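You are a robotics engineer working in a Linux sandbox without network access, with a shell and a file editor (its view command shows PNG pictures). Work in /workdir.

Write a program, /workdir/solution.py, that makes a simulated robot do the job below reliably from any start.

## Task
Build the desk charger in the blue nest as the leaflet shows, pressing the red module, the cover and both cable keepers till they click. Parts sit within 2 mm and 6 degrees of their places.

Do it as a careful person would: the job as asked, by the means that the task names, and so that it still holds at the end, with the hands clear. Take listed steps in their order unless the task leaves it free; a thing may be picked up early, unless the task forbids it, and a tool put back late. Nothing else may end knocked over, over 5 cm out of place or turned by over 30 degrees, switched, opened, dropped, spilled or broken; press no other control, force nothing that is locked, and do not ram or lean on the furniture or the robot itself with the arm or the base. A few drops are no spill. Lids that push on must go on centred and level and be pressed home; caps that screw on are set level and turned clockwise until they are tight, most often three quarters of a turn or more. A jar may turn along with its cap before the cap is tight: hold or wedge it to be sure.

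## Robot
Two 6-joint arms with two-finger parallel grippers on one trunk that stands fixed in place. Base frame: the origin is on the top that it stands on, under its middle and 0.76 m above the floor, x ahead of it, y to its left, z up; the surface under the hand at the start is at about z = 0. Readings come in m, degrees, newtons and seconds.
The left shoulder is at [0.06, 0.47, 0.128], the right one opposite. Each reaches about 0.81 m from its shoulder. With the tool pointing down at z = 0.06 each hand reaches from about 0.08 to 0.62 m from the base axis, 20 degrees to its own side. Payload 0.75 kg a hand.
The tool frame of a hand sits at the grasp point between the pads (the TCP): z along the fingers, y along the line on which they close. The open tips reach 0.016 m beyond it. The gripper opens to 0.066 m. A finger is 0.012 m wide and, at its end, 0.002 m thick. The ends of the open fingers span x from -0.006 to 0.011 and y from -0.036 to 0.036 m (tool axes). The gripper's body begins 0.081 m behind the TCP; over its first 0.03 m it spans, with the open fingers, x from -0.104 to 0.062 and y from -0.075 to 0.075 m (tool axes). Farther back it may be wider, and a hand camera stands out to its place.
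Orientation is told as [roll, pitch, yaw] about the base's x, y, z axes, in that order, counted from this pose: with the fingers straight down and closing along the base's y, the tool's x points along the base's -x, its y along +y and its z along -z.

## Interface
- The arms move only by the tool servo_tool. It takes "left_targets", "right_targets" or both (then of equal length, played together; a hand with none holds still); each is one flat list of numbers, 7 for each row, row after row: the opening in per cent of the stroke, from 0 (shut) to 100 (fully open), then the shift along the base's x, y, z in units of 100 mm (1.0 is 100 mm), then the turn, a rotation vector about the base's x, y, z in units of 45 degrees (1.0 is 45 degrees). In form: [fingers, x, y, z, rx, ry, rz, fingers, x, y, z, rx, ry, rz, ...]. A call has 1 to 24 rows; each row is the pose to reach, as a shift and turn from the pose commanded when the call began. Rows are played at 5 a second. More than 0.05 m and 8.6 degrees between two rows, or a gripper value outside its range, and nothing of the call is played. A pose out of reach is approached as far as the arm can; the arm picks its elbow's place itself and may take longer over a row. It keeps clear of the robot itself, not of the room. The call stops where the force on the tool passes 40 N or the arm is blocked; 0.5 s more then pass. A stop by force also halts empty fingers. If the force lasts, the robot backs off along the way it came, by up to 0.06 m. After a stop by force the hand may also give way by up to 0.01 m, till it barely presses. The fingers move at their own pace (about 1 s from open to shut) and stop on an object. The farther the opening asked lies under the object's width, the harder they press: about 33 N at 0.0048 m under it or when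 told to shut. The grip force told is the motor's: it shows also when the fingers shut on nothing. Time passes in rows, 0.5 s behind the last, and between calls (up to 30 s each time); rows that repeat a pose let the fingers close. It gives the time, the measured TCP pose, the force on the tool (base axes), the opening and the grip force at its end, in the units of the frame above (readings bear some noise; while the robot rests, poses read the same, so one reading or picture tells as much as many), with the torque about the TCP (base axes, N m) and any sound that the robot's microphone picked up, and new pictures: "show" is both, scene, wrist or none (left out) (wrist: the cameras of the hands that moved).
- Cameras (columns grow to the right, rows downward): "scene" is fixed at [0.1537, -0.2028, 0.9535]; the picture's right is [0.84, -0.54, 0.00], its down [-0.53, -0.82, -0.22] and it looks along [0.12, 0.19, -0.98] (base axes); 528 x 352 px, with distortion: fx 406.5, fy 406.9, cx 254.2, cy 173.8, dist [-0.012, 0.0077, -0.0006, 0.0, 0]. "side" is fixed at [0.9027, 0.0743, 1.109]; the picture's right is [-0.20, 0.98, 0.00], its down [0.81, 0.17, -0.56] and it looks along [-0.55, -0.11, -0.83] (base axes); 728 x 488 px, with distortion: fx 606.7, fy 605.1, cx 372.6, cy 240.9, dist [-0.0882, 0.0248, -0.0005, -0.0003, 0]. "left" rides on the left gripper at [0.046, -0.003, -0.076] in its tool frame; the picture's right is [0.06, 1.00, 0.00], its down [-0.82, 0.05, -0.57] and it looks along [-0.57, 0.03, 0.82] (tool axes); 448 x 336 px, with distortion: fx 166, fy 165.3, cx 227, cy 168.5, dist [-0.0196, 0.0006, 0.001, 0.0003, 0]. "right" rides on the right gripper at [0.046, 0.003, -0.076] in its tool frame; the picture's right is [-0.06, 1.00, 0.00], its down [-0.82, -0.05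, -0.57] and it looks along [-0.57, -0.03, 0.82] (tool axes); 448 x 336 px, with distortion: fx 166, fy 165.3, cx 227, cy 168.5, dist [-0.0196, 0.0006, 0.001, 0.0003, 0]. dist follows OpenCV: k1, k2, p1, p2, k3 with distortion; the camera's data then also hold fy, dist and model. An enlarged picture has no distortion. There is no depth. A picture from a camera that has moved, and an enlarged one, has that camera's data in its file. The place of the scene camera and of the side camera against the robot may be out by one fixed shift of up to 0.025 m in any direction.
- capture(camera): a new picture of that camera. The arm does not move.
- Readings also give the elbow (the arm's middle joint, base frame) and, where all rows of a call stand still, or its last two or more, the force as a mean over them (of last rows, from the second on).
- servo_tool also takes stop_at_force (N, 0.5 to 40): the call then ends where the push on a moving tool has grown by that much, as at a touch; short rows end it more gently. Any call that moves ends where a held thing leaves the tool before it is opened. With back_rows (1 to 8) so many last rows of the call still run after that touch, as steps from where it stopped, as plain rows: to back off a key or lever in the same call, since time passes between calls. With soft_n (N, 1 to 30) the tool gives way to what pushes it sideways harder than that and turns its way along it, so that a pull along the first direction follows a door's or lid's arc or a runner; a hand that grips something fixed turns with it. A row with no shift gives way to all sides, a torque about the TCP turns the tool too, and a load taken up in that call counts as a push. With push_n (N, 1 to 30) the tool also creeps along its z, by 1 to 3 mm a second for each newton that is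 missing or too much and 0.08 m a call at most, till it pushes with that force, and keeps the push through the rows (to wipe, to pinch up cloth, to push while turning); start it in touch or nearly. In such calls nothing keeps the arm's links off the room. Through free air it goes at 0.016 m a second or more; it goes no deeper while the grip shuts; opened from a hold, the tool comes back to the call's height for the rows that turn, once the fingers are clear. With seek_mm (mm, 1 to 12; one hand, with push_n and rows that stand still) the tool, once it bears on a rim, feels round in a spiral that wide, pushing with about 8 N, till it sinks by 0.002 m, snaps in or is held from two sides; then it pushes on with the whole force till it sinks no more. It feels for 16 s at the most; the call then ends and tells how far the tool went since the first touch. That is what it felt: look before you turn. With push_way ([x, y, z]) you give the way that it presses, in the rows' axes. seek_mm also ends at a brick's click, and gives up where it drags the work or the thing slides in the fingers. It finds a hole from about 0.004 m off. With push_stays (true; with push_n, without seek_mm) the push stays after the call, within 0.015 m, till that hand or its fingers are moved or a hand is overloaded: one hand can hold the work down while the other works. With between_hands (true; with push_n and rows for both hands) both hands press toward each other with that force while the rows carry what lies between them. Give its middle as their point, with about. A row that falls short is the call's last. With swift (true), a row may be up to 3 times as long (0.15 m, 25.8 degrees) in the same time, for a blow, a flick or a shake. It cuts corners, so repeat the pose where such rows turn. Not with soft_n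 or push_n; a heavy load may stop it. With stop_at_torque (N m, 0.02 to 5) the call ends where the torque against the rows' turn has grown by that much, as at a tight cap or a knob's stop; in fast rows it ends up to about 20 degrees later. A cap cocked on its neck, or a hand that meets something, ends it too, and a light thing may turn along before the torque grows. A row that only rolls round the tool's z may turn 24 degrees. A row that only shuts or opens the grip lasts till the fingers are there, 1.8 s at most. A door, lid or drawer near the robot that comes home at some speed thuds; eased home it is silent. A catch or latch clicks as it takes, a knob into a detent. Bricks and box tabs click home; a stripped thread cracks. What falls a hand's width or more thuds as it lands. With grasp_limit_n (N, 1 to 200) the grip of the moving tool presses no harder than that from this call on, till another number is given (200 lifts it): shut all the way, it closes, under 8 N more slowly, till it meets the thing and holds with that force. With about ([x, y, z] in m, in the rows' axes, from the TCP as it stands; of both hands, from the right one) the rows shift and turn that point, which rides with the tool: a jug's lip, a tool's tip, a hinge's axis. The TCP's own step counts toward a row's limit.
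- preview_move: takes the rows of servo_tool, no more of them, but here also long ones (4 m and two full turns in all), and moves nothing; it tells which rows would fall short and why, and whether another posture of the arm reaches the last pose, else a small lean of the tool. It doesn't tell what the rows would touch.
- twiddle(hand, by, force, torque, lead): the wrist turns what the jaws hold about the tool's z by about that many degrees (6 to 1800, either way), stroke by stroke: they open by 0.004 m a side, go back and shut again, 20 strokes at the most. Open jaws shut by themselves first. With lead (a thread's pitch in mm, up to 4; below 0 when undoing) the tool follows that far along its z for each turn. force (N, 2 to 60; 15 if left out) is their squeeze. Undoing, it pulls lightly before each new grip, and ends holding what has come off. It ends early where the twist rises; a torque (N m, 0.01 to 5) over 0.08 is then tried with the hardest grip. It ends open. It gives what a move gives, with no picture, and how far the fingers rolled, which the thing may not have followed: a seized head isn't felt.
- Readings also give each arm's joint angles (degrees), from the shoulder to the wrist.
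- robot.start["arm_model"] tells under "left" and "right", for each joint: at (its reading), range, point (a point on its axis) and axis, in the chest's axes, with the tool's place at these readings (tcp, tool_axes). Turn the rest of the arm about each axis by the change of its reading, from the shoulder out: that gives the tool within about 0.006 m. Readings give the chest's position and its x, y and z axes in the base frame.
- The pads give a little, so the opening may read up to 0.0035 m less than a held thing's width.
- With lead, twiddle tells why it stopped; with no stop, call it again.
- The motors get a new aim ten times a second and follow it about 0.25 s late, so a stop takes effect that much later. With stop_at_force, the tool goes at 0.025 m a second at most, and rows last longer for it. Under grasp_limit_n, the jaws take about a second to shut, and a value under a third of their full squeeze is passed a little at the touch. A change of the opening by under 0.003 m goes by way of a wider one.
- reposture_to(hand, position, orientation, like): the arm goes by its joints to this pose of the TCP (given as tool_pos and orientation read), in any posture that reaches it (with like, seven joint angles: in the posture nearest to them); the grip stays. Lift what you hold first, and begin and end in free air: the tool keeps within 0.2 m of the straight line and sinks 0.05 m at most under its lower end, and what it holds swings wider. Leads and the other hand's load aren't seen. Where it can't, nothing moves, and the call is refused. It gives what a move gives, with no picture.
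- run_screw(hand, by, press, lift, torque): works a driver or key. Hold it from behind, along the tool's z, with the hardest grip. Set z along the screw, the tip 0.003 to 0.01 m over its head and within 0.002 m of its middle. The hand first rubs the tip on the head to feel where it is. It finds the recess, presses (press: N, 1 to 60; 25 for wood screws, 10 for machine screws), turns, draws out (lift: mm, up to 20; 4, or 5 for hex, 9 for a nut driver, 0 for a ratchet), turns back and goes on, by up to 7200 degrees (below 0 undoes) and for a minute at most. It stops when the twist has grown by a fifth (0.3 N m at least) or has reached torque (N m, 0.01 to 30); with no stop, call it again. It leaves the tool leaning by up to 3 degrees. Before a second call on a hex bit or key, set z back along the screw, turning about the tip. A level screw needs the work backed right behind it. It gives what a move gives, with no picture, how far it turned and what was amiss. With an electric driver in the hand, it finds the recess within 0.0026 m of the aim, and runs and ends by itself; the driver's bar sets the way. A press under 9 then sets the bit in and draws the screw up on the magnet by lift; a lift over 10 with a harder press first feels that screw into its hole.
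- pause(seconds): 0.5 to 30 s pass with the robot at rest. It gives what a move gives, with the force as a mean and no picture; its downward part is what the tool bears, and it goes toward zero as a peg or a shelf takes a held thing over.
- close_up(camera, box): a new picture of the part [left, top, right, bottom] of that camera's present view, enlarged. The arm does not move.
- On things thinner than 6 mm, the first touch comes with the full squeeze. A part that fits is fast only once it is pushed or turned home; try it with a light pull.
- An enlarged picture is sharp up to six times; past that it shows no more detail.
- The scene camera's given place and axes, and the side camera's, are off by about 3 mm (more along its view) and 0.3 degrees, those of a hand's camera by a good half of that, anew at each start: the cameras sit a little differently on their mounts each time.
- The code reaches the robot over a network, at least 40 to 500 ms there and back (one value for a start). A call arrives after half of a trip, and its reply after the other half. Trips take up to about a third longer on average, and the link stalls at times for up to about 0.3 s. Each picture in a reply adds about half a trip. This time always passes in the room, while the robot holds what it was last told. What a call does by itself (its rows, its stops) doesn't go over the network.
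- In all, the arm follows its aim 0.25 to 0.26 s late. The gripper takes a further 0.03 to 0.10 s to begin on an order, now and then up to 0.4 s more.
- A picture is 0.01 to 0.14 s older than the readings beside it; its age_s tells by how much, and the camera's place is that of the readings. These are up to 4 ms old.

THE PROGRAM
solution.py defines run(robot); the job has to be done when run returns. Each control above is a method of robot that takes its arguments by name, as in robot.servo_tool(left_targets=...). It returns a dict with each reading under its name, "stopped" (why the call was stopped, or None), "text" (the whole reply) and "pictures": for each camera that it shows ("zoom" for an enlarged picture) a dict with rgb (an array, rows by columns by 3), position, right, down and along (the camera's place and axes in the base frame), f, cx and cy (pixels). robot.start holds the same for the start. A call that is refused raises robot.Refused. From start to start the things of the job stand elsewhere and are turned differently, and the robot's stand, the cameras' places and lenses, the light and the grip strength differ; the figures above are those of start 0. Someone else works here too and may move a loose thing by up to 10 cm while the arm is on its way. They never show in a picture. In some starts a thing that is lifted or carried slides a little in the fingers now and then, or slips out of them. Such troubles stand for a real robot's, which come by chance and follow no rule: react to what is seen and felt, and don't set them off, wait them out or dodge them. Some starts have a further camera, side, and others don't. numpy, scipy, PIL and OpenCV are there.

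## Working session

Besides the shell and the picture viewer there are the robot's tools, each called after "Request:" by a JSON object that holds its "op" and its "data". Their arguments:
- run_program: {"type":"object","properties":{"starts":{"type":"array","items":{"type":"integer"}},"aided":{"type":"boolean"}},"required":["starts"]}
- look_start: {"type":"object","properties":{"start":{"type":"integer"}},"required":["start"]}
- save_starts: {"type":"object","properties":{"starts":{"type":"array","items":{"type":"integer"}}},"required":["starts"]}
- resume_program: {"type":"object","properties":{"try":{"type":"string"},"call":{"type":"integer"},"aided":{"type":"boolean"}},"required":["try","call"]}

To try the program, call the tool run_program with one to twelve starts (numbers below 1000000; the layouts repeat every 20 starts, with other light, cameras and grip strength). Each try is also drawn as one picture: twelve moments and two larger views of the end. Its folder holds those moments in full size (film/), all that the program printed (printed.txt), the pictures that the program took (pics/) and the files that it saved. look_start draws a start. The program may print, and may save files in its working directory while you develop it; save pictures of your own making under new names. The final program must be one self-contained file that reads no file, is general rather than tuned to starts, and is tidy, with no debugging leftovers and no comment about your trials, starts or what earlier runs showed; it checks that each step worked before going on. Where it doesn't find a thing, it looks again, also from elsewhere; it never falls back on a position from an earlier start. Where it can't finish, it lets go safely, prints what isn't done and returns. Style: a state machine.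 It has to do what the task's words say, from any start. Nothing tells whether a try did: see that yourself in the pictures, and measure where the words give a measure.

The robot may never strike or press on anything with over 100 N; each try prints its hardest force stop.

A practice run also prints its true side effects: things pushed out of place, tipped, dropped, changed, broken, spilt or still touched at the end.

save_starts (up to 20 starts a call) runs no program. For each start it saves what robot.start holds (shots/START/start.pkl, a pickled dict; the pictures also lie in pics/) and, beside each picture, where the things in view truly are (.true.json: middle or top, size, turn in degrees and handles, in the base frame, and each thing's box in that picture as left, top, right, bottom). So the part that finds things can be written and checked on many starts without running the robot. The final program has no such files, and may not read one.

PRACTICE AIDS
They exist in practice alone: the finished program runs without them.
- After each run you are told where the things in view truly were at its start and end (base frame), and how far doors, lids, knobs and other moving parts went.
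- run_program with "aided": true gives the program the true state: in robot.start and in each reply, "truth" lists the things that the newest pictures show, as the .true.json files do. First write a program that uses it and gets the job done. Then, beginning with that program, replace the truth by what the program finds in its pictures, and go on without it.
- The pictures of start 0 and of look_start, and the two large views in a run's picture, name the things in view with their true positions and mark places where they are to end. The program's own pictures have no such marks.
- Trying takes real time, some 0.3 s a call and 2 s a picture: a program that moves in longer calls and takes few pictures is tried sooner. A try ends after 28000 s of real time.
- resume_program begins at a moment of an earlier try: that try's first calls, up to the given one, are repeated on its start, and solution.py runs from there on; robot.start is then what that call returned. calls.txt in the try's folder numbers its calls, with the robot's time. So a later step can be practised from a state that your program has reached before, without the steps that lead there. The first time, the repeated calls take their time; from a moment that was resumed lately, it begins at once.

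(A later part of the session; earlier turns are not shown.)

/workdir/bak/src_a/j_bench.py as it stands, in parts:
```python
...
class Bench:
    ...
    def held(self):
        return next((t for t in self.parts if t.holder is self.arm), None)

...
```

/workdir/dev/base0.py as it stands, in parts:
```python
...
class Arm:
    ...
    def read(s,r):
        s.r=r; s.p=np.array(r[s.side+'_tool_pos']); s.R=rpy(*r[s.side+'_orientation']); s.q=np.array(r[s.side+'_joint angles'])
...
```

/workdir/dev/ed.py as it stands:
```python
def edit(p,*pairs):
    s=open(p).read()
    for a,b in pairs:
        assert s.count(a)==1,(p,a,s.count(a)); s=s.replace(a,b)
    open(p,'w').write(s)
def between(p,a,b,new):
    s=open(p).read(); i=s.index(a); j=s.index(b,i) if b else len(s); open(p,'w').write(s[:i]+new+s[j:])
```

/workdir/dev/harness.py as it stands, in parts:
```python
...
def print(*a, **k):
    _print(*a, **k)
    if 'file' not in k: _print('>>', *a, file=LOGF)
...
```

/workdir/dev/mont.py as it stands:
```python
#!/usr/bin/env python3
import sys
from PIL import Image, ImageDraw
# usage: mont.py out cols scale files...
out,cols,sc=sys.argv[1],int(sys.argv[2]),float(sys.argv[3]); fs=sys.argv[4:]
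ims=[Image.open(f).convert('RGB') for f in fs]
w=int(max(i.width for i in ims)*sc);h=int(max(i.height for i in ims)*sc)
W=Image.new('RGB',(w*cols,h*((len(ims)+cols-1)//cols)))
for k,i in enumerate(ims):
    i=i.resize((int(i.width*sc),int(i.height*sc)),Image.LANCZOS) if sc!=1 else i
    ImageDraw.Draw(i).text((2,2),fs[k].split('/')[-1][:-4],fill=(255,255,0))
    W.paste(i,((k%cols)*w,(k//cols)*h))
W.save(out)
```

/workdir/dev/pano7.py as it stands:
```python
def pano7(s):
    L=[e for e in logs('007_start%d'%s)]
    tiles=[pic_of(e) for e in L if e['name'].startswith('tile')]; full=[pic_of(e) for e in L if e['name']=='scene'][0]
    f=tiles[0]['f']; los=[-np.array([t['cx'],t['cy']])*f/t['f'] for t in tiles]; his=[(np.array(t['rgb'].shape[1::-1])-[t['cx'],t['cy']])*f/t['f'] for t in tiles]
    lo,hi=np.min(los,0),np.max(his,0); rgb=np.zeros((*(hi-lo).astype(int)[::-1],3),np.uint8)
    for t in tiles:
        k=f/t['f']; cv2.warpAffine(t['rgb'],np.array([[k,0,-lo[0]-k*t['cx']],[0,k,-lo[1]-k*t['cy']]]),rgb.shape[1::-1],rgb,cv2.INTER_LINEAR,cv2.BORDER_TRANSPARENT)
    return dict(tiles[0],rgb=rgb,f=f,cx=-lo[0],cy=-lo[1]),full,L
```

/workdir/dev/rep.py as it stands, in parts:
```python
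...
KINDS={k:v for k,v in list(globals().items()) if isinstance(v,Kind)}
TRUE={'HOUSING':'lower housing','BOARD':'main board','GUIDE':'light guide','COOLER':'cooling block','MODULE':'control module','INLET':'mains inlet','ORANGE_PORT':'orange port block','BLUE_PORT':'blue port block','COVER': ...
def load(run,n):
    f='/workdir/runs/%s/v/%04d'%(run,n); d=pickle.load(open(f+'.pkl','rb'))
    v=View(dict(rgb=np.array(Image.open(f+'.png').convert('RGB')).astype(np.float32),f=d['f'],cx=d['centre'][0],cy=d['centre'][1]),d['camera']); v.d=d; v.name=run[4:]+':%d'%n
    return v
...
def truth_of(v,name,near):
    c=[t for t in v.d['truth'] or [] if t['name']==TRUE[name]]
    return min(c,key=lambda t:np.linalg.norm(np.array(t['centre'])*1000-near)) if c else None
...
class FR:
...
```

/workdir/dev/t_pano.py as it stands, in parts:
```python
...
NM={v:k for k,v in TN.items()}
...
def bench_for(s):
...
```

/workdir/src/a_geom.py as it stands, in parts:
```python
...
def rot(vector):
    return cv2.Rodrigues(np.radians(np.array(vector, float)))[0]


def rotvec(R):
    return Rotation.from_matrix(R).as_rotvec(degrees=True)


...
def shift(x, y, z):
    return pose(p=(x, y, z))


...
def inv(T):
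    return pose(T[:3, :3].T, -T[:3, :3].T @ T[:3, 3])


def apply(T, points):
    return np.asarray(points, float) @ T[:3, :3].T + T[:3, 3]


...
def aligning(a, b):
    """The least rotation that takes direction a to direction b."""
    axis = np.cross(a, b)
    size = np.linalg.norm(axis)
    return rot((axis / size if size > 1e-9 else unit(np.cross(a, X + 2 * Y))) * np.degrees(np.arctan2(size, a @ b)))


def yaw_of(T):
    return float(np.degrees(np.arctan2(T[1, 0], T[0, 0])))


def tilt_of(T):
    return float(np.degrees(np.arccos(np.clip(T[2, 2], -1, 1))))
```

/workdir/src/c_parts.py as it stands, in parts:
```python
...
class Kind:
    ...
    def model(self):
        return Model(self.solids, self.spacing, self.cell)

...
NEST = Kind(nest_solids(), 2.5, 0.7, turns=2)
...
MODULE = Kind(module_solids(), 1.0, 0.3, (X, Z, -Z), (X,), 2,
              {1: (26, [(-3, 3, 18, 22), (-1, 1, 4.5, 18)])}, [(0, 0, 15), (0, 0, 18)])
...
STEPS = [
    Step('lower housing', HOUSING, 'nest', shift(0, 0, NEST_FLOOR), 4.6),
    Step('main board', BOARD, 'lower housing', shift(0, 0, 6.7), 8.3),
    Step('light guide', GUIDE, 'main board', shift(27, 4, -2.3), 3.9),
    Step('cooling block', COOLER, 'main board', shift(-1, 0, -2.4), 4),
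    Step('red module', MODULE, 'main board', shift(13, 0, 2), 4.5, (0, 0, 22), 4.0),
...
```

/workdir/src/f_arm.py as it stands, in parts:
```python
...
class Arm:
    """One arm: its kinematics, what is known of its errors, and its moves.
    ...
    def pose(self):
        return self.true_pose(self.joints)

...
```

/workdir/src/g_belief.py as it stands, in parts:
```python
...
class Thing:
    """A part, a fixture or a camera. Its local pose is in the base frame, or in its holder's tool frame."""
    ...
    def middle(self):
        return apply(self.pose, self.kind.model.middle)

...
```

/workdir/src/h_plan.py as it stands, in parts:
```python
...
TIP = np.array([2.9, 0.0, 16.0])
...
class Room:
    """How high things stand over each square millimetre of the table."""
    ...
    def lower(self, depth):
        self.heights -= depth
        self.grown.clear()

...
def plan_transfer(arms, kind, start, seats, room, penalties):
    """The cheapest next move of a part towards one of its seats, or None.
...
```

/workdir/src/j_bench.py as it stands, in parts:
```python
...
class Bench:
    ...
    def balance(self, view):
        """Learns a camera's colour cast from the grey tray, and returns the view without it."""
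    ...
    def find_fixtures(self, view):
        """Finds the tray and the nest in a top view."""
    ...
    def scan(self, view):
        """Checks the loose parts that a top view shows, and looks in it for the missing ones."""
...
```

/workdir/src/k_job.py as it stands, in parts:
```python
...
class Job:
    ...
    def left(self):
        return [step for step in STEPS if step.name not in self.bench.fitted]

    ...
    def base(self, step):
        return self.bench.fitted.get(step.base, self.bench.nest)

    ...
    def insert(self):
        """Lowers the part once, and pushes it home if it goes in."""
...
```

View /workdir/runs/024_start114/pics/000_side.png

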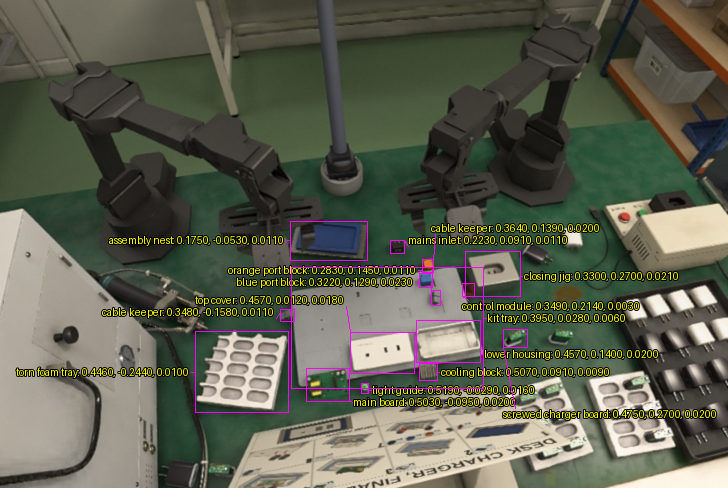

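```bash
cd /workdir; cat > dev/t_lay.py <<'E'
# caches scanned layouts (true place, scanned turn) for planner tests
exec(open('/workdir/dev/t_pano.py').read())
KN={id(v):k for k,v in list(globals().items()) if isinstance(v,Kind)}
for s in map(int,sys.argv[1:]):
    b,v,e=bench_for(s); b.find_fixtures(v); v=b.balance(v); b.scan(v)
    off=b.nest.middle-np.array(e['truth']['assembly nest'][0]['centre'])*1000; off[2]=0
    out=[]
    for p in [b.tray,b.nest]+b.parts:
        t=min(e['truth'][NM[p.kind]],key=lambda t:np.linalg.norm(np.array(t['centre'])*1000-p.middle+off))
        T=shift(*(np.array(t['centre'])*1000-p.middle))@p.pose
        low=apply(T,p.kind.model.hull)[:,2].min()
        if low<0: T=shift(0,0,-low)@T
        out.append((KN[id(p.kind)],T,t))
    cl=np.roll(b.clutter,(-int(off[0]),-int(off[1])),(0,1))
    pickle.dump((out,np.packbits(cl>0)),open('/workdir/dev/lay%d.pkl'%(s%20),'wb'))
    print(s%20,[(n,round(tilt_of(T)),t['tilt']) for n,T,t in out if 6<t['tilt']<84 or 96<t['tilt']<174 or abs(tilt_of(T)-t['tilt'])>10],len(out),flush=True)
E
export OMP_NUM_THREADS=1 OPENBLAS_NUM_THREADS=1; (python dev/t_lay.py $(seq 20 29) > /tmp/a.txt 2>&1 &); python dev/t_lay.py $(seq 30 39) > /tmp/b.txt 2>&1; sleep 15; cat /tmp/a.txt /tmp/b.txt
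```

```text
0 [('HOUSING', 23, 23), ('COVER', 6, 10), ('BOARD', 18, 19)] 13
1 [('BLUE_PORT', 179, 0)] 13
2 [('COOLER', 72, 90), ('BLUE_PORT', 178, 0)] 13
3 [('KEEPER', 11, 0), ('BLUE_PORT', 180, 0)] 13
4 [('KEEPER', 13, 0), ('BLUE_PORT', 177, 0)] 13
5 [('BLUE_PORT', 178, 0)] 13
6 [('BLUE_PORT', 178, 0)] 13
7 [('BOARD', 14, 15), ('COOLER', 95, 98), ('BLUE_PORT', 176, 0)] 13
8 [('BLUE_PORT', 178, 0)] 13
10 [('KEEPER', 14, 0), ('BLUE_PORT', 178, 0)] 13
11 [('KEEPER', 16, 0), ('KEEPER', 84, 0), ('INLET', 90, 0)] 13
12 [('BLUE_PORT', 179, 0), ('KEEPER', 108, 90)] 13
13 [('KEEPER', 27, 27), ('BLUE_PORT', 179, 0)] 13
14 [('BOARD', 25, 25), ('KEEPER', 28, 32), ('COOLER', 55, 53), ('BLUE_PORT', 179, 0), ('KEEPER', 9, 28)] 13
15 [('KEEPER', 12, 0), ('BLUE_PORT', 175, 0)] 13
16 [('BOARD', 16, 15), ('KEEPER', 11, 0), ('BLUE_PORT', 179, 0), ('INLET', 178, 0)] 13
Traceback (most recent call last):
  File "/workdir/dev/t_lay.py", line 9, in <module>
    t=min(e['truth'][NM[p.kind]],key=lambda t:np.linalg.norm(np.array(t['centre'])*1000-p.middle+off))
          ~~~~~~~~~~^^^^^^^^^^^^
KeyError: 'kit tray'
```

```bash
cd /workdir; python - <<'E'
import sys; sys.path.insert(0,'dev')
from ed import *
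edit('dev/t_lay.py',("t=min(e['truth'][NM[p.kind]],key","t=min(e['truth'].get(NM[p.kind],[dict(centre=(p.middle-off)/1000,tilt=0,yaw=0)]),key"))
E
export OMP_NUM_THREADS=1 OPENBLAS_NUM_THREADS=1; (python dev/t_lay.py 29 37 > /tmp/a.txt 2>&1 &); python dev/t_lay.py 38 39 > /tmp/b.txt 2>&1; sleep 5; cat /tmp/a.txt /tmp/b.txt
cat > dev/t_plan2.py <<'E'
exec(open('/workdir/dev/rep.py').read())
A=[Arm(FR,s) for s in ('left','right')]
def layout(n):
    out,cl=pickle.load(open('/workdir/dev/lay%d.pkl'%n,'rb')); th=[]
    for name,T,t in out:
        k=KINDS[name]; mid=apply(T,k.model.middle)
        if t['tilt']<3 and tilt_of(T)>3:
            if tilt_of(T)>135: T=T@k.flips[0]
            T=pose(aligning(T[:3,2],Z)@T[:3,:3]); T=shift(*(mid-apply(T,k.model.middle)))@T
        th.append(Thing(k,T))
    return th,np.unpackbits(cl).reshape(Room.SHAPE).astype(np.float32)
def chain(th,cl,part,seats):
    out=[]; T=part.pose
    for _ in range(5):
        room=Room(th[0],[t for t in th[1:] if t is not part],cl)
        for low in range(4):
            p=plan_transfer(A,part.kind,T,seats,room,lambda a,t:0)
            if p: break
            room.lower(1.2)
        if p is None: out.append('NONE'); break
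        out.append('%.1f%s%d/%d'%(p.cost,p.arm.side[0],180-tilt_of(T@p.grip),180-tilt_of(p.goal@p.grip))+('z%d'%apply(p.grip,TIP)[2] if part.kind is MODULE else '')); T=p.goal
        if p.final: break
    return '>'.join(out)
if __name__=='__main__':
  which=sys.argv[1].split(',')
  for n in map(int,sys.argv[2:]):
    for twin in (0,1):
        th,cl=layout(n); base={'nest':th[1].pose@NEST.twins[twin]}; left=th[2:]; row=[]
        for st in STEPS:
            part=next(t for t in left if t.kind is st.kind); left.remove(part); seat=base[st.base]@st.seat
            if NM[id(st.kind)] in which or which==['all']: row.append(NM[id(st.kind)][:3]+' '+chain(th,cl,part,[seat]))
            part.local=base[st.name]=seat
        print(n,'nest %d,%d yaw %d'%(*th[1].middle[:2],yaw_of(base['nest'])),' | '.join(row),flush=True)
E
(python dev/t_plan2.py BOARD,GUIDE,COOLER,MODULE $(seq 0 9) > /tmp/a.txt 2>&1 &); timeout 550 python dev/t_plan2.py BOARD,GUIDE,COOLER,MODULE $(seq 10 19) > /tmp/b.txt 2>&1; sleep 15; cat /tmp/a.txt /tmp/b.txt
```

```text
9 [('BLUE_PORT', 180, 0)] 13
17 [('KEEPER', 13, 0), ('GUIDE', 18, 2), ('BLUE_PORT', 175, 0)] 13
9 [('BLUE_PORT', 180, 0)] 13
18 [] 13
19 [('BLUE_PORT', 179, 0)] 13
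0 nest 190,-75 yaw 104 BOA NONE | GUI 0.1l1/0 | COO 0.0r1/0 | MOD 6.5r41/44z13
0 nest 190,-75 yaw -75 BOA NONE | GUI 0.4r1/0 | COO 0.0r1/0 | MOD 5.6r41/45z16
1 nest 226,-28 yaw 94 BOA 0.0r1/0 | GUI 0.1l1/0 | COO 6.6r4/0>4.6r45/44 | MOD 8.3l1/0z17>6.5r45/44z21
1 nest 226,-28 yaw -85 BOA 0.0r1/0 | GUI 0.1l1/0 | COO 6.6r4/0>4.6r45/44 | MOD 8.0l1/0z17>5.8r45/44z16
2 nest 190,-14 yaw 84 BOA 0.0r0/0 | GUI 0.1l1/0 | COO 7.9l41/15>4.9l45/45 | MOD 0.7l1/0z12
2 nest 190,-14 yaw -95 BOA 0.0r0/0 | GUI 0.1l1/0 | COO 7.9l41/15>4.9l45/45 | MOD 0.7l1/0z12
3 nest 170,-93 yaw 160 BOA 0.0r1/0 | GUI 0.1r1/0 | COO 7.9l29/29>4.8r44/45 | MOD 0.8r0/0z11
3 nest 170,-93 yaw -19 BOA 0.0r1/0 | GUI 0.1r1/0 | COO 7.9l29/29>4.8r44/45 | MOD 0.5r0/0z18
4 nest 184,-33 yaw 20 BOA 0.0r0/0 | GUI 0.1l2/0 | COO 5.2r43/44 | MOD 7.3l3/0z18>5.2l45/44z16
4 nest 184,-33 yaw -159 BOA 0.0r0/0 | GUI 0.1l2/0 | COO 5.4r43/44 | MOD 8.2r26/60z18
5 nest 188,-107 yaw 67 BOA 0.0r2/0 | GUI 0.1r1/0 | COO 6.5r4/0>4.6l45/45 | MOD 8.6l28/30z11>5.2l45/45z16
5 nest 188,-107 yaw -112 BOA 0.0r2/0 | GUI 0.1r1/0 | COO 6.5r4/0>4.6l45/45 | MOD 9.6l28/30z11>5.7l45/45z21
6 nest 188,125 yaw 29 BOA 0.6r15/14 | GUI 0.3l0/0 | COO 4.6l46/45 | MOD 5.4l45/45z16
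6 nest 188,125 yaw -150 BOA 0.9l15/15 | GUI 0.3l0/0 | COO 4.6l46/45 | MOD 6.0l45/45z21
7 nest 179,-134 yaw 104 BOA 0.0r13/0 | GUI 0.1r2/0 | COO NONE | MOD 1.0r14/14z18
7 nest 179,-134 yaw -75 BOA 0.0r13/0 | GUI 0.1r2/0 | COO NONE | MOD 1.0r14/15z18
8 nest 186,89 yaw 20 BOA 0.0l0/0 | GUI 5.2r52/44 | COO 6.4r0/0>4.6l45/45 | MOD 5.8l44/45z16
8 nest 186,89 yaw -159 BOA 0.0l0/0 | GUI 5.2l52/44 | COO 6.4r0/0>4.6l45/45 | MOD 7.7l14/15z17>5.7l45/45z21
9 nest 182,48 yaw 95 BOA 0.7r13/15 | GUI 0.1l1/0 | COO 0.0r0/0 | MOD 8.3l16/15z15>6.1r45/44z21
9 nest 182,48 yaw -84 BOA 0.5r13/14 | GUI 0.1l1/0 | COO 0.0r0/0 | MOD 8.3l16/15z15>5.5r45/44z16
10 nest 188,-68 yaw 116 BOA 0.0r0/0 | GUI 0.1r2/0 | COO 4.9r44/44 | MOD 7.7r1/0z17>5.4r44/45z16
10 nest 188,-68 yaw -63 BOA 0.0r0/0 | GUI 0.1r2/0 | COO 4.9r44/44 | MOD 7.4r1/0z17>5.1r44/44z16
11 nest 195,67 yaw -5 BOA 0.5r14/15 | GUI 5.4l51/44 | COO 6.5r4/0>4.7l45/45 | MOD 7.3l0/0z17>5.2l45/45z16
11 nest 195,67 yaw 174 BOA 0.5r14/14 | GUI 5.4l51/45 | COO 6.5r4/0>4.7l45/45 | MOD 7.5l0/0z17>5.7l45/45z21
12 nest 210,-9 yaw 83 BOA 0.0r1/0 | GUI 0.1l1/0 | COO 6.8r4/0>5.0l44/44 | MOD 5.8l41/44z16
12 nest 210,-9 yaw -96 BOA 0.0r1/0 | GUI 0.1l1/0 | COO 6.8r4/0>5.0l44/44 | MOD 8.3r3/0z18>6.5l45/44z21
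13 nest 230,89 yaw 88 BOA 1.9l31/30 | GUI 0.5l0/0 | COO 6.5r45/45 | MOD 7.9l7/0z15>5.2l45/44z16
13 nest 230,89 yaw -91 BOA 0.5r13/15 | GUI 0.1r0/0 | COO 6.5r45/45 | MOD 8.7l20/14z18>5.7r45/45z16
14 nest 175,-53 yaw 74 BOA NONE | GUI 0.9r17/14 | COO 2.3l24/30 | MOD 7.8l1/0z15>5.2l45/45z16
14 nest 175,-53 yaw -105 BOA NONE | GUI 0.9r17/15 | COO 2.3l24/30 | MOD 7.8l15/14z15>5.7l45/45z21
15 nest 187,-93 yaw 61 BOA 0.0r0/0 | GUI 0.6l2/0 | COO 4.8l46/45 | MOD 7.4l3/0z17>5.2l45/45z16
15 nest 187,-93 yaw -118 BOA 0.0r0/0 | GUI 1.1l17/14 | COO 4.8l46/45 | MOD 7.6l3/0z18>5.7l45/45z21
16 nest 175,-26 yaw 83 BOA 0.1l15/0 | GUI 0.1l1/0 | COO 6.9r8/0>5.0l45/44 | MOD 7.8l1/0z18>5.5l45/44z16
16 nest 175,-26 yaw -96 BOA 0.1l15/0 | GUI 0.1l1/0 | COO 6.9r8/0>5.0l45/44 | MOD 7.9l1/0z17>6.1l45/44z21
17 nest 170,-55 yaw 84 BOA 0.0r0/0 | GUI 0.1l0/0 | COO 6.7l47/45 | MOD 8.1l1/0z17>5.7l45/45z16
17 nest 170,-55 yaw -95 BOA 0.3r0/0 | GUI 0.2l0/0 | COO 6.7l47/45 | MOD 8.3l15/14z18>6.3l45/45z21
18 nest 180,58 yaw 21 BOA 0.5r13/15 | GUI 0.1l0/0 | COO 8.5r30/30>4.6l45/45 | MOD 9.7r0/0z18>7.5l30/60z18
18 nest 180,58 yaw -158 BOA 0.5r13/14 | GUI 0.1l0/0 | COO 8.5r30/30>4.6l45/45 | MOD 10.7r0/0z18>8.9l30/60z21
19 nest 202,98 yaw 69 BOA 0.3r1/0 | GUI 0.9r16/15 | COO 5.0l48/44 | MOD 7.3r1/0z18>5.2l45/44z16
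19 nest 202,98 yaw -110 BOA 0.5r13/15 | GUI 0.6r16/15 | COO 5.0l48/44 | MOD 7.5r1/0z18>5.3l45/45z16
```

```bash
cd /workdir; awk '/red module pick/{c++} c>=1' runs/023_start108/log.txt | sed -E 's/ +/ /g; s/\[ /[/g' | cut -c1-130 | head -50
```

```text
STATE 204 red module pick t=390 real=581
 mv 206 l free to [438.21 287.24 47.54] miss [-2.35 -0.37 -1.85] F [-1.5 0.3 -1.4] w 34.8
 track 0207 MODULE OK sup [0.68 0.68] inn [-0.8 -0.45 1.67 1. -0.21 0.36] z 3.7
 mv 208 l free to [439.69 287.11 34.21] miss [-0.26 -0.17 0.51] F [-2.4 0.8 -1.3] w 34.8
 mv 209 l free to [440.42 286.39 19.34] miss [0.41 -0.86 1.63] F [-4.1 0.5 -0.5] w 35.0
 mv 210 l free to [440.41 286.7 19.23] miss [0.41 -0.55 1.53] F [4.1 -0.3 0.9] w 34.8
 mv 211 l free to [440.32 286.89 19.25] miss [0.31 -0.36 1.54] F [-4.7 -0.7 1.1] w 34.8
 mv 212 l free to [440.61 286.79 19.14] miss [0.61 -0.46 1.44] F [4.8 -0.7 1.6] w 34.8
 mv 214 l cont to [440.68 288.25 29.89] miss [0.18 1.28 -1.23] F [-0.1 1. -1. ] w 25.0
 mv 215 l free to [440.24 289.11 50.55] miss [-0.43 0.86 -1.34] F [-3.2 -0.2 -1.2] w 25.0
 track 0216 MODULE OK sup [0.65 0.66] inn [-0.04 -0.78 1.23 -0.26 -0.29 0.31] z 3.2
STATE 216 red module carry t=411 real=600
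 mv 218 l free to [212.25 100.13 80.76] miss [1.14 0.31 -0.04] F [-1.8 3.2 -0.1] w 25.0
STATE 218 red module align t=418 real=606
 track 0219 MODULE OK sup [0.42 0.5 ] inn [-6.32 -2.25 -2.53 -4.35 13.42 -0.29] z 20.4
 track 0219 BOARD OK sup [0.55 0.55] inn [0.49 -0.01 0.28 -0.3 -0.05 -0.02] z 1.2
 track 0219 HOUSING OK sup [0.66] inn [0.08 0.16 0.3 0.02 0.13 0.01] z 1.0
 track 0219 NEST OK sup [0.84] inn [-0.45 -0.09 -0.19 -0.1 0.43 0.04] z 2.2
 mv 220 l free to [210.94 99.84 65.15] miss [0.49 -0.08 -0.28] F [0.6 0.6 -1.4] w 25.0
 track 0221 MODULE OK sup [0.63 0.6 ] inn [-0.77 0.64 -5.23 -0.69 -0.68 0.12] z 4.8
 track 0221 BOARD OK sup [0.6 0.6] inn [0.07 -0.02 0.27 -0.19 0.12 0.1 ] z 0.9
 track 0221 HOUSING OK sup [0.66] inn [0.13 0.1 0.23 0.22 -0.02 -0.01] z 1.0
 track 0221 NEST OK sup [0.89] inn [0.19 0.02 -0.36 -0.05 0.08 -0.08] z 1.7
STATE 221 red module insert t=420 real=612
 mv 222 l cont to [210.52 99.23 67.21] miss [-1.06 0.66 -0.96] F [-1.9 2.3 0.2] w 25.0
 mv 223 l free to [212.2 98.53 68.99] miss [0.62 -0.04 0.82] F [-0.8 1.5 -0.9] w 25.0
 mv 224 l cont to [211.57 99.27 59.5 ] miss [-0. 0.71 -2.67] F [0. 0.1 -2.2] w 25.0
 misfit [0.2 0.68 -1.64 0.07 0.1 0.09]
 mv 225 l cont to [211.98 97.98 60.18] miss [0.41 -0.57 0.02] F [5. -6.5 1.1] w 25.0
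 bear 4 [212.87 101.57 53.19] F [-2.1 0.4 2.6]
 bear 9 [212.87 101.37 51.67] F [2. -6.1 13.5]
 bear 15 [212.2 101.9 51.03] F [-4.2 -0.2 19.1]
 track 0229 MODULE OK sup [0.81 0.81] inn [-2.74 -0.47 0.43 2.96 8.91 -0.53] z 7.4
 track 0229 HOUSING OK sup [0.65 0.66] inn [0.2 0.55 -0.21 0.2 0.08 0.05] z 1.7
 track 0229 BOARD OK sup [0.61] inn [-0.15 0.16 -0.19 -0.04 0.33 0.14] z 1.1
 track 0229 NEST OK sup [0.91] inn [0.16 0.23 -0.29 0.04 0.17 -0.04] z 1.8
 misfit [1.57 2.08 -9.7 4.23 5.44 -2.03]
 mv 231 l cont to [214.33 105.28 54.47] miss [0.14 -0.33 -1.4 ] F [2.6 -2.5 -1.1] w 32.9
 mv 232 l free to [214.58 104.68 68.97] miss [0.26 -0.6 -1.5 ] F [2.1 -3.2 -0.9] w 33.0
STATE 232 red module check t=438 real=641
 mv 233 l free to [199.34 108.61 83.4 ] miss [-1.29 0.36 1.03] F [-0.4 0.3 -0.7] w 65.6
 track 0234 HOUSING OK sup [0.51 0.5 ] inn [-0.92 -0.57 0.5 0.29 -0.24 0.36] z 2.6
 track 0234 BOARD OK sup [0.47] inn [-0.78 -0.44 0.34 0. -0.04 0.1 ] z 2.5
 track 0234 NEST OK sup [0.72] inn [0.75 0.64 -0.78 0.11 -0.16 -0.19] z 2.9
 track 0234 MODULE OK sup [0.14 0.44] inn [0.37 -1.43 0.78 4.66 -12.5 5.75] z 8.3
 mv 236 l free to [199.5 90.73 82.08] miss [-0.37 0.46 -1.35] F [1.2 -2.9 -0.5] w 65.6
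 track 0237 HOUSING OK sup [0.59 0.61] inn [0.34 -0.16 0.16 -0.53 -0.45 -0.03] z 1.3
 track 0237 BOARD OK sup [0.41] inn [0.12 -0.28 0.42 0.17 -0.31 -0.07] z 1.6
 track 0237 NEST NO sup [0.58] inn [-0.55 0.92 -0.7 1.54 0.76 0. ] z 7.7
 track 0237 MODULE OK sup [0.25 0.37] inn [-0.45 -5.11 -2.81 -6.7 5.4 0.49] z 4.6
```

```bash
cd /workdir; python dev/mont.py /tmp/m.png 4 0.9 runs/023_start108/v/{0216,0219,0221,0229}.png runs/023_start108/v/{0216,0219,0221,0229}o.png
```

```text
(no output)
```

View /tmp/m.png

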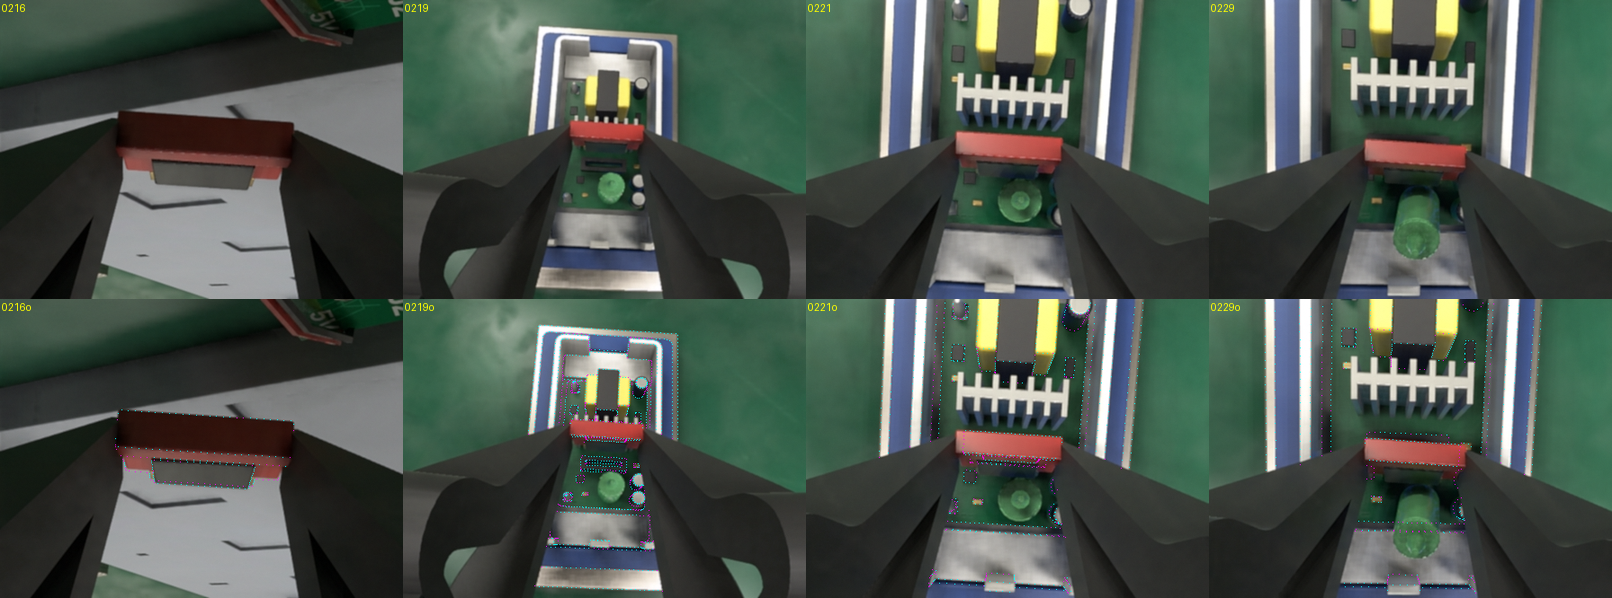

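```bash
cd /workdir; cat > dev/t_slip.py <<'E'
exec(open('/workdir/dev/rep.py').read())
for d in sorted(glob.glob('/workdir/runs/'+sys.argv[1])):
    run=os.path.basename(d); last=None
    for f in sorted(glob.glob(d+'/v/*.pkl')):
        e=pickle.load(open(f,'rb')); held=[t for t in e['things'] if t[2]]
        if not held or not e['truth']: last=None; continue
        n,T=held[0][:2]; k=KINDS[n]; mid=apply(T,k.model.middle)
        c=[t for t in e['truth'] if t['name']==TRUE[n]]
        if not c: continue
        t=min(c,key=lambda t:np.linalg.norm(np.array(t['centre'])*1000-mid)); loc=apply(inv(e['tool']),np.array(t['centre'])*1000)
        bel=apply(inv(e['tool']),mid); dt=t['tilt']-tilt_of(T)
        if last is not None and last[0]==n and np.linalg.norm(loc-last[1])>2.8:
            print(run[4:],f[-8:-4],n,'tool-frame move',(loc-last[1]).round(1),'world',(e['tool'][:3,:3]@(loc-last[1])).round(1),'tilt true-believed',round(dt),'(before %d)'%round(last[2]),'w',round(e['width'],1))
        last=(n,loc,dt)
E
python dev/t_slip.py '02[23]*' | cut -c1-170
```

```text
start1 0064 HOUSING tool-frame move [ 2.1  5.1 -0.1] world [4.9 2.5 0. ] tilt true-believed 0 (before 0) w 56.9
start1 0102 BOARD tool-frame move [-0.9 -3.9  3.7] world [ 3.8  1.2 -3.7] tilt true-believed 0 (before -1) w 21.0
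start1 0200 GUIDE tool-frame move [-0.3  0.5 -3.1] world [2.3 0.7 2. ] tilt true-believed 0 (before -1) w 10.7
start1 0265 COOLER tool-frame move [ 3.6 -0.8  0.4] world [ 3.5 -1.1  0.5] tilt true-believed 0 (before -1) w 29.2
start1 0291 COOLER tool-frame move [-0.1  3.4  2.3] world [ 3.3  1.8 -1.7] tilt true-believed 0 (before 0) w 28.8
start2 0047 HOUSING tool-frame move [ 5.  -7.2  1.8] world [-6.7  5.7 -1.7] tilt true-believed 1 (before 0) w 56.7
start2 0091 BOARD tool-frame move [-6.3 -1.8  1.8] world [ 2.3  6.1 -1.8] tilt true-believed 1 (before 0) w 20.8
start2 0161 COOLER tool-frame move [-5.8  1.   0.1] world [ 2.   5.6 -0.1] tilt true-believed 0 (before -1) w 29.0
start2 0187 COOLER tool-frame move [-5.6  1.9 -0.4] world [-1.5  4.3 -3.7] tilt true-believed -1 (before 0) w 28.9
start2 0273 INLET tool-frame move [ 2.3 -5.7  0.3] world [-5.4  2.9 -0.3] tilt true-believed 1 (before 0) w 25.0
start2 0306 ORANGE_PORT tool-frame move [3.2 8.  1.4] world [-2.4  8.3 -1.4] tilt true-believed 1 (before 0) w 17.2
start2 0345 BLUE_PORT tool-frame move [-0.7  5.1  1.2] world [ 1.5  5.  -0.9] tilt true-believed 0 (before 0) w 17.1
start2 0387 COVER tool-frame move [-8.   2.6 -0.5] world [-1.8  8.1 -1.6] tilt true-believed 1 (before 0) w 57.4
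start2 0391 COVER tool-frame move [ 9.  -1.8 -0.4] world [-1.7  8.7  2.7] tilt true-believed 0 (before 1) w 57.4
start2 0433 COVER tool-frame move [-8.8  1.7  0.2] world [-0.9  8.6 -2.4] tilt true-believed -1 (before -1) w 57.5
start2 0437 COVER tool-frame move [ 8.3 -2.1  3.2] world [-2.   8.9 -1. ] tilt true-believed 1 (before -1) w 57.5
start2 0477 COVER tool-frame move [-8.8  3.1  0.3] world [-2.3  8.8 -2.5] tilt true-believed 1 (before -2) w 57.3
start2 0481 COVER tool-frame move [ 8.5 -2.5 -0.7] world [-2.6  8.1  2.7] tilt true-believed 0 (before 1) w 57.3
start2 0523 COVER tool-frame move [-8.6  2.  -0.2] world [-1.2  8.5 -1.9] tilt true-believed 0 (before 0) w 57.5
start2 0527 COVER tool-frame move [ 8.5 -1.9  0.6] world [-1.8  8.4  1.5] tilt true-believed 0 (before 0) w 57.5
start2 0570 COVER tool-frame move [-9.   3.2 -0.3] world [-2.3  9.1 -1.9] tilt true-believed 0 (before 0) w 57.5
start2 0574 COVER tool-frame move [ 9.  -2.8  0.8] world [-2.8  8.9  1.5] tilt true-believed -1 (before 0) w 57.5
start2 0619 COVER tool-frame move [-9.4  1.6  2.4] world [-0.7  8.7 -4.7] tilt true-believed 0 (before 0) w 57.5
start2 0623 COVER tool-frame move [ 8.1 -2.   0.4] world [-1.9  8.   1.7] tilt true-believed 1 (before 0) w 57.5
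start2 0667 COVER tool-frame move [-9.1  2.5  3.3] world [-1.7  8.2 -5.4] tilt true-believed 0 (before 0) w 57.3
start2 0671 COVER tool-frame move [ 7.7 -2.1  2.9] world [-2.1  8.2 -0.9] tilt true-believed 0 (before 0) w 57.3
start2 0717 COVER tool-frame move [-8.9  1.6  0.1] world [-0.7  8.7 -2.2] tilt true-believed 0 (before -1) w 57.1
start2 0721 COVER tool-frame move [ 8.4 -1.8  3. ] world [-1.8  8.9 -0.8] tilt true-believed 1 (before 0) w 57.3
start2 0765 COVER tool-frame move [-8.7  2.3 -0.1] world [-1.5  8.6 -2. ] tilt true-believed 0 (before -1) w 57.5
start2 0769 COVER tool-frame move [ 8.5 -2.7  0.4] world [-2.7  8.3  1.8] tilt true-believed 0 (before 0) w 57.5
start2 0815 COVER tool-frame move [-8.5  3.2 -0.4] world [-2.4  8.7 -1.6] tilt true-believed 3 (before 0) w 56.8
start2 0819 COVER tool-frame move [ 9.9 -3.1 -0. ] world [-3.2  9.7  1.9] tilt true-believed 1 (before 3) w 56.8
start2 0864 COVER tool-frame move [-8.9  3.  -0.7] world [-2.1  9.  -1.5] tilt true-believed -1 (before 0) w 57.6
start5 0045 HOUSING tool-frame move [-5.2 -2.2 -1.4] world [4.1 4.2 0. ] tilt true-believed 1 (before 0) w 56.9
start5 0125 GUIDE tool-frame move [-8.1  1.1  0.8] world [ 8.  -2.  -0.7] tilt true-believed 1 (before 1) w 10.6
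start5 0129 GUIDE tool-frame move [ 8.1 -1.2 -1. ] world [8.2 0.8 0.6] tilt true-believed 1 (before 1) w 10.6
start5 0175 GUIDE tool-frame move [-0.  -2.9  0.7] world [ 1.4  2.5 -0.7] tilt true-believed 1 (before 0) w 10.6
start5 0197 GUIDE tool-frame move [-3.3  3.5 -0.3] world [ 3.6  2.3 -2.2] tilt true-believed 0 (before 0) w 10.8
start5 0229 COOLER tool-frame move [5.2 0.7 0.3] world [ 4.1 -3.2 -0.3] tilt true-believed -1 (before -1) w 29.1
start5 0252 COOLER tool-frame move [ 2.4 -4.2 -3.8] world [ 4.3 -0.7  4.4] tilt true-believed 0 (before 0) w 28.7
start6 0129 GUIDE tool-frame move [1.7 2.6 0.4] world [ 2.1  2.1 -0.9] tilt true-believed 2 (before 0) w 10.9
start6 0132 GUIDE tool-frame move [-1.4 -2.6 -0.3] world [ 2.6 -1.2  0.6] tilt true-believed 0 (before 2) w 10.9
start6 0198 GUIDE tool-frame move [ 0.7  2.8 -1.2] world [2.8 0.4 1.4] tilt true-believed 0 (before -1) w 10.7
start6 0283 COOLER tool-frame move [ 0.   3.  -0.3] world [-1.5  2.6  0.3] tilt true-believed 0 (before 0) w 29.2
start101 0044 HOUSING tool-frame move [ 3.6  7.5 -0.3] world [7.3 4.2 0.2] tilt true-believed 0 (before 0) w 57.0
start101 0048 HOUSING tool-frame move [-3.7 -7.   0.5] world [ 7.1  3.6 -0.4] tilt true-believed 0 (before 0) w 57.0
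start101 0085 HOUSING tool-frame move [ 5.2 10.8  0.4] world [10.4  5.9 -0.3] tilt true-believed 0 (before 0) w 56.9
start101 0089 HOUSING tool-frame move [-3.9 -9.8  0.3] world [ 9.9  3.8 -0.3] tilt true-believed 0 (before 0) w 56.9
start101 0123 HOUSING tool-frame move [ 6.4 11.1 -1. ] world [10.5  7.2  0.9] tilt true-believed 0 (before 0) w 57.1
start101 0127 HOUSING tool-frame move [ -6.1 -11.    0.7] world [11.   5.9 -0.7] tilt true-believed 0 (before 0) w 57.1
start101 0163 HOUSING tool-frame move [ 6.3 11.  -0.2] world [10.5  7.1  0.3] tilt true-believed 0 (before 0) w 57.0
start101 0211 BOARD tool-frame move [-0.3 -1.5  2.6] world [ 1.4  0.5 -2.6] tilt true-believed 0 (before 0) w 20.9
start101 0361 MODULE tool-frame move [ 1.5 -2.1 -1.6] world [ 2.4 -1.9 -0.5] tilt true-believed 1 (before 0) w 24.8
start101 0476 INLET tool-frame move [-1.9  2.2 -0.4] world [ 2.4 -1.5  0.9] tilt true-believed -1 (before 0) w 25.1
start101 0540 BLUE_PORT tool-frame move [ 0.7 -0.8  3.5] world [ 0.3 -0.7 -3.6] tilt true-believed 0 (before -1) w 17.1
start101 0689 COVER tool-frame move [-1.2  0.2 -3.2] world [ 0.2 -2.   2.8] tilt true-believed 1 (before -1) w 57.8
start101 0730 COVER tool-frame move [-0.5 -0.   2.8] world [ 0.1 -1.2 -2.6] tilt true-believed -1 (before -1) w 57.7
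start103 0155 COOLER tool-frame move [ 2.2 -1.9 -0.8] world [ 2.9  0.5 -0.4] tilt true-believed -1 (before -1) w 29.0
start103 0205 COOLER tool-frame move [-1.7  2.7 -0.8] world [ 3.3 -0.3  0.4] tilt true-believed 0 (before 0) w 29.0
start103 0288 INLET tool-frame move [-3.1 -1.2 -2.9] world [2.3 2.5 2.9] tilt true-believed 1 (before 0) w 17.0
start103 0322 ORANGE_PORT tool-frame move [ 1.4 -3.9 -0.1] world [2.6 3.2 0.1] tilt true-believed 1 (before 0) w 19.8
start103 0409 ORANGE_PORT tool-frame move [-0.5  3.7 -0.3] world [3.5 1.2 0.3] tilt true-believed 0 (before 0) w 19.8
start103 0446 ORANGE_PORT tool-frame move [-0.6  3.9 -0.1] world [1.9 3.5 0.1] tilt true-believed 1 (before -1) w 19.9
start103 0508 BLUE_PORT tool-frame move [2.1 2.  0.8] world [ 0.6  2.8 -0.8] tilt true-believed 1 (before -1) w 17.1
start103 0573 COVER tool-frame move [-1.2 -1.2  3.9] world [ 0.7 -1.5 -3.9] tilt true-believed 1 (before -1) w 57.4
start103 0575 COVER tool-frame move [-0.1 -0.4  6.1] world [ 0.1 -0.4 -6.1] tilt true-believed 1 (before 1) w 57.4
start103 0663 KEEPER tool-frame move [0.9 3.8 2.8] world [ 2.5 -3.9 -1.3] tilt true-believed 0 (before 1) w 24.9
start103 0686 KEEPER tool-frame move [-2.8  1.7  4.4] world [ 3.2  0.6 -4.3] tilt true-believed 1 (before 0) w 24.8
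start105 0045 HOUSING tool-frame move [-2.6  1.  -0.9] world [0.1 2.9 0.2] tilt true-believed 1 (before 0) w 56.7
start105 0123 GUIDE tool-frame move [-5.   3.7  0.8] world [ 6.   1.6 -0.6] tilt true-believed 2 (before 1) w 10.8
start105 0154 COOLER tool-frame move [ 4.4 -1.1  0.7] world [ 4.4 -1.3 -0.8] tilt true-believed -1 (before 0) w 29.1
start105 0176 COOLER tool-frame move [ 0.9 -4.4 -2.4] world [ 4.5 -0.7  2.3] tilt true-believed 1 (before 0) w 28.6
start105 0215 MODULE tool-frame move [-2.4  1.9  2.5] world [ 4.  -0.1 -0.1] tilt true-believed 0 (before 0) w 24.6
start105 0236 MODULE tool-frame move [-2.1  4.7 -0.7] world [4.1 3.1 0.8] tilt true-believed 1 (before -2) w 24.9
start105 0262 MODULE tool-frame move [ 0.4 -3.1 -2.8] world [3.5 0.4 2.2] tilt true-believed 1 (before 1) w 24.7
start105 0345 ORANGE_PORT tool-frame move [ 3.5 -1.6  1.1] world [ 3.9  0.2 -1.2] tilt true-believed 1 (before 0) w 17.0
start105 0373 BLUE_PORT tool-frame move [ 5.5 -2.   0.1] world [ 5.8 -0.4 -0.2] tilt true-believed 0 (before 0) w 17.4
start108 0045 HOUSING tool-frame move [ 0.6  2.7 -2.5] world [ 1.5 -2.3  2.5] tilt true-believed 0 (before -1) w 56.9
start108 0076 BOARD tool-frame move [-8.1  0.2  1.9] world [ 7.5  3.  -1.9] tilt true-believed 6 (before -1) w 20.8
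start108 0110 GUIDE tool-frame move [ 1.5  3.8 -8.1] world [5.8 1.6 6.8] tilt true-believed 1 (before 1) w 10.4
start108 0219 MODULE tool-frame move [-0.1 -4.5 -2.1] world [ 3.1 -3.7  1.4] tilt true-believed 0 (before 0) w 25.0
start108 0274 GUIDE tool-frame move [-3.7 -2.5 -1. ] world [ 3.9 -2.5  0.1] tilt true-believed 2 (before 1) w 10.1
start108 0367 INLET tool-frame move [-0.8 -3.3 -2. ] world [ 1.9 -2.8  2. ] tilt true-believed 1 (before 0) w 25.1
start108 0408 ORANGE_PORT tool-frame move [-3.   0.8 -3.7] world [ 2.4 -3.8  1.8] tilt true-believed 0 (before -1) w 16.9
start108 0439 BLUE_PORT tool-frame move [-1.   2.6 -1. ] world [2.7 0.3 1.2] tilt true-believed 1 (before -1) w 17.2
start114 0064 HOUSING tool-frame move [-5.6  9.   2.1] world [ 7.1 -7.8 -2.2] tilt true-believed 0 (before -1) w 56.6
```

```bash
cd /workdir; cat > dev/t_rel.py <<'E'
exec(open('/workdir/dev/rep.py').read())
run,name,base=sys.argv[1:4]
for n in map(int,sys.argv[4:]):
    v=load(run,n); d=v.d; th={t[0]:t for t in d['things'] if t[0]!=name or t[2] or not any(u[0]==name and u[2] for u in d['things'])}
    T,B=th[name][1],th[base][1]; m,b=apply(T,KINDS[name].model.middle),apply(B,KINDS[base].model.middle)
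    t,tb=truth_of(v,name,m),truth_of(v,base,b)
    if t and tb: print(n,'believed(before)',(m-b)@B[:3,:3],'tilt',rotvec(aligning(Z,(B[:3,:3].T@T[:3,2]))).round(),'| true',(np.array(t['centre'])-tb['centre'])*1000@rot(Z*tb['yaw']),'tilt',t['tilt'],'dyaw',t['yaw']-tb['yaw'])
E
python dev/t_rel.py 023_start108 MODULE BOARD 219 221 229 234;python dev/t_rel.py 023_start101 MODULE BOARD 361 363 373 383 386 388 397 405
```

```text
219 believed(before) [13.94 -0.08 34.06] tilt [-0.  0.  0.] | true [12.64 -0.35 34.  ] tilt 0 dyaw -181.0
221 believed(before) [13.74 -0.46 10.74] tilt [ 0. -0.  0.] | true [15.81 -0.43 14.  ] tilt 14 dyaw -180.0
229 believed(before) [16.19  3.16 -8.21] tilt [ 0. -2.  0.] | true [18.74  1.38  0.  ] tilt 17 dyaw -183.0
234 believed(before) [14.57  2.08 -7.33] tilt [4. 5. 0.] | true [17.3  -2.36 -1.  ] tilt 90 dyaw 1.0
361 believed(before) [13.96  0.68 32.16] tilt [-0.  0.  0.] | true [10.97 -0.77 32.  ] tilt 1 dyaw 2.0
363 believed(before) [11.7  -0.43  6.74] tilt [0. 1. 0.] | true [ 8.91 -1.63  7.  ] tilt 1 dyaw 2.0
373 believed(before) [14.67 -0.29  6.83] tilt [-0. -1.  0.] | true [11.05  0.04  7.  ] tilt 8 dyaw 1.0
383 believed(before) [14.72  0.51  7.43] tilt [ 0. -1.  0.] | true [7.06 0.39 8.  ] tilt 8 dyaw 2.0
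386 believed(before) [12.18 -0.4  30.79] tilt [-0.  0.  0.] | true [10.05  0.12 32.  ] tilt 11 dyaw 1.0
388 believed(before) [11.83 -0.28  8.49] tilt [0. 0. 0.] | true [8.06 0.3  9.  ] tilt 7 dyaw 1.0
397 believed(before) [15.11 -0.29  7.4 ] tilt [ 0. -1.  0.] | true [ 6.97 -0.61  8.  ] tilt 8 dyaw 2.0
405 believed(before) [13.39  0.9   0.07] tilt [-1.  1.  0.] | true [8.14 1.3  2.  ] tilt 17 dyaw 0.0
```

```bash
cd /workdir; python dev/mont.py /tmp/m.png 4 0.9 runs/023_start101/v/{0358,0361,0363,0373}.png runs/023_start101/v/{0358,0361,0363,0373}o.png
```

```text
(no output)
```

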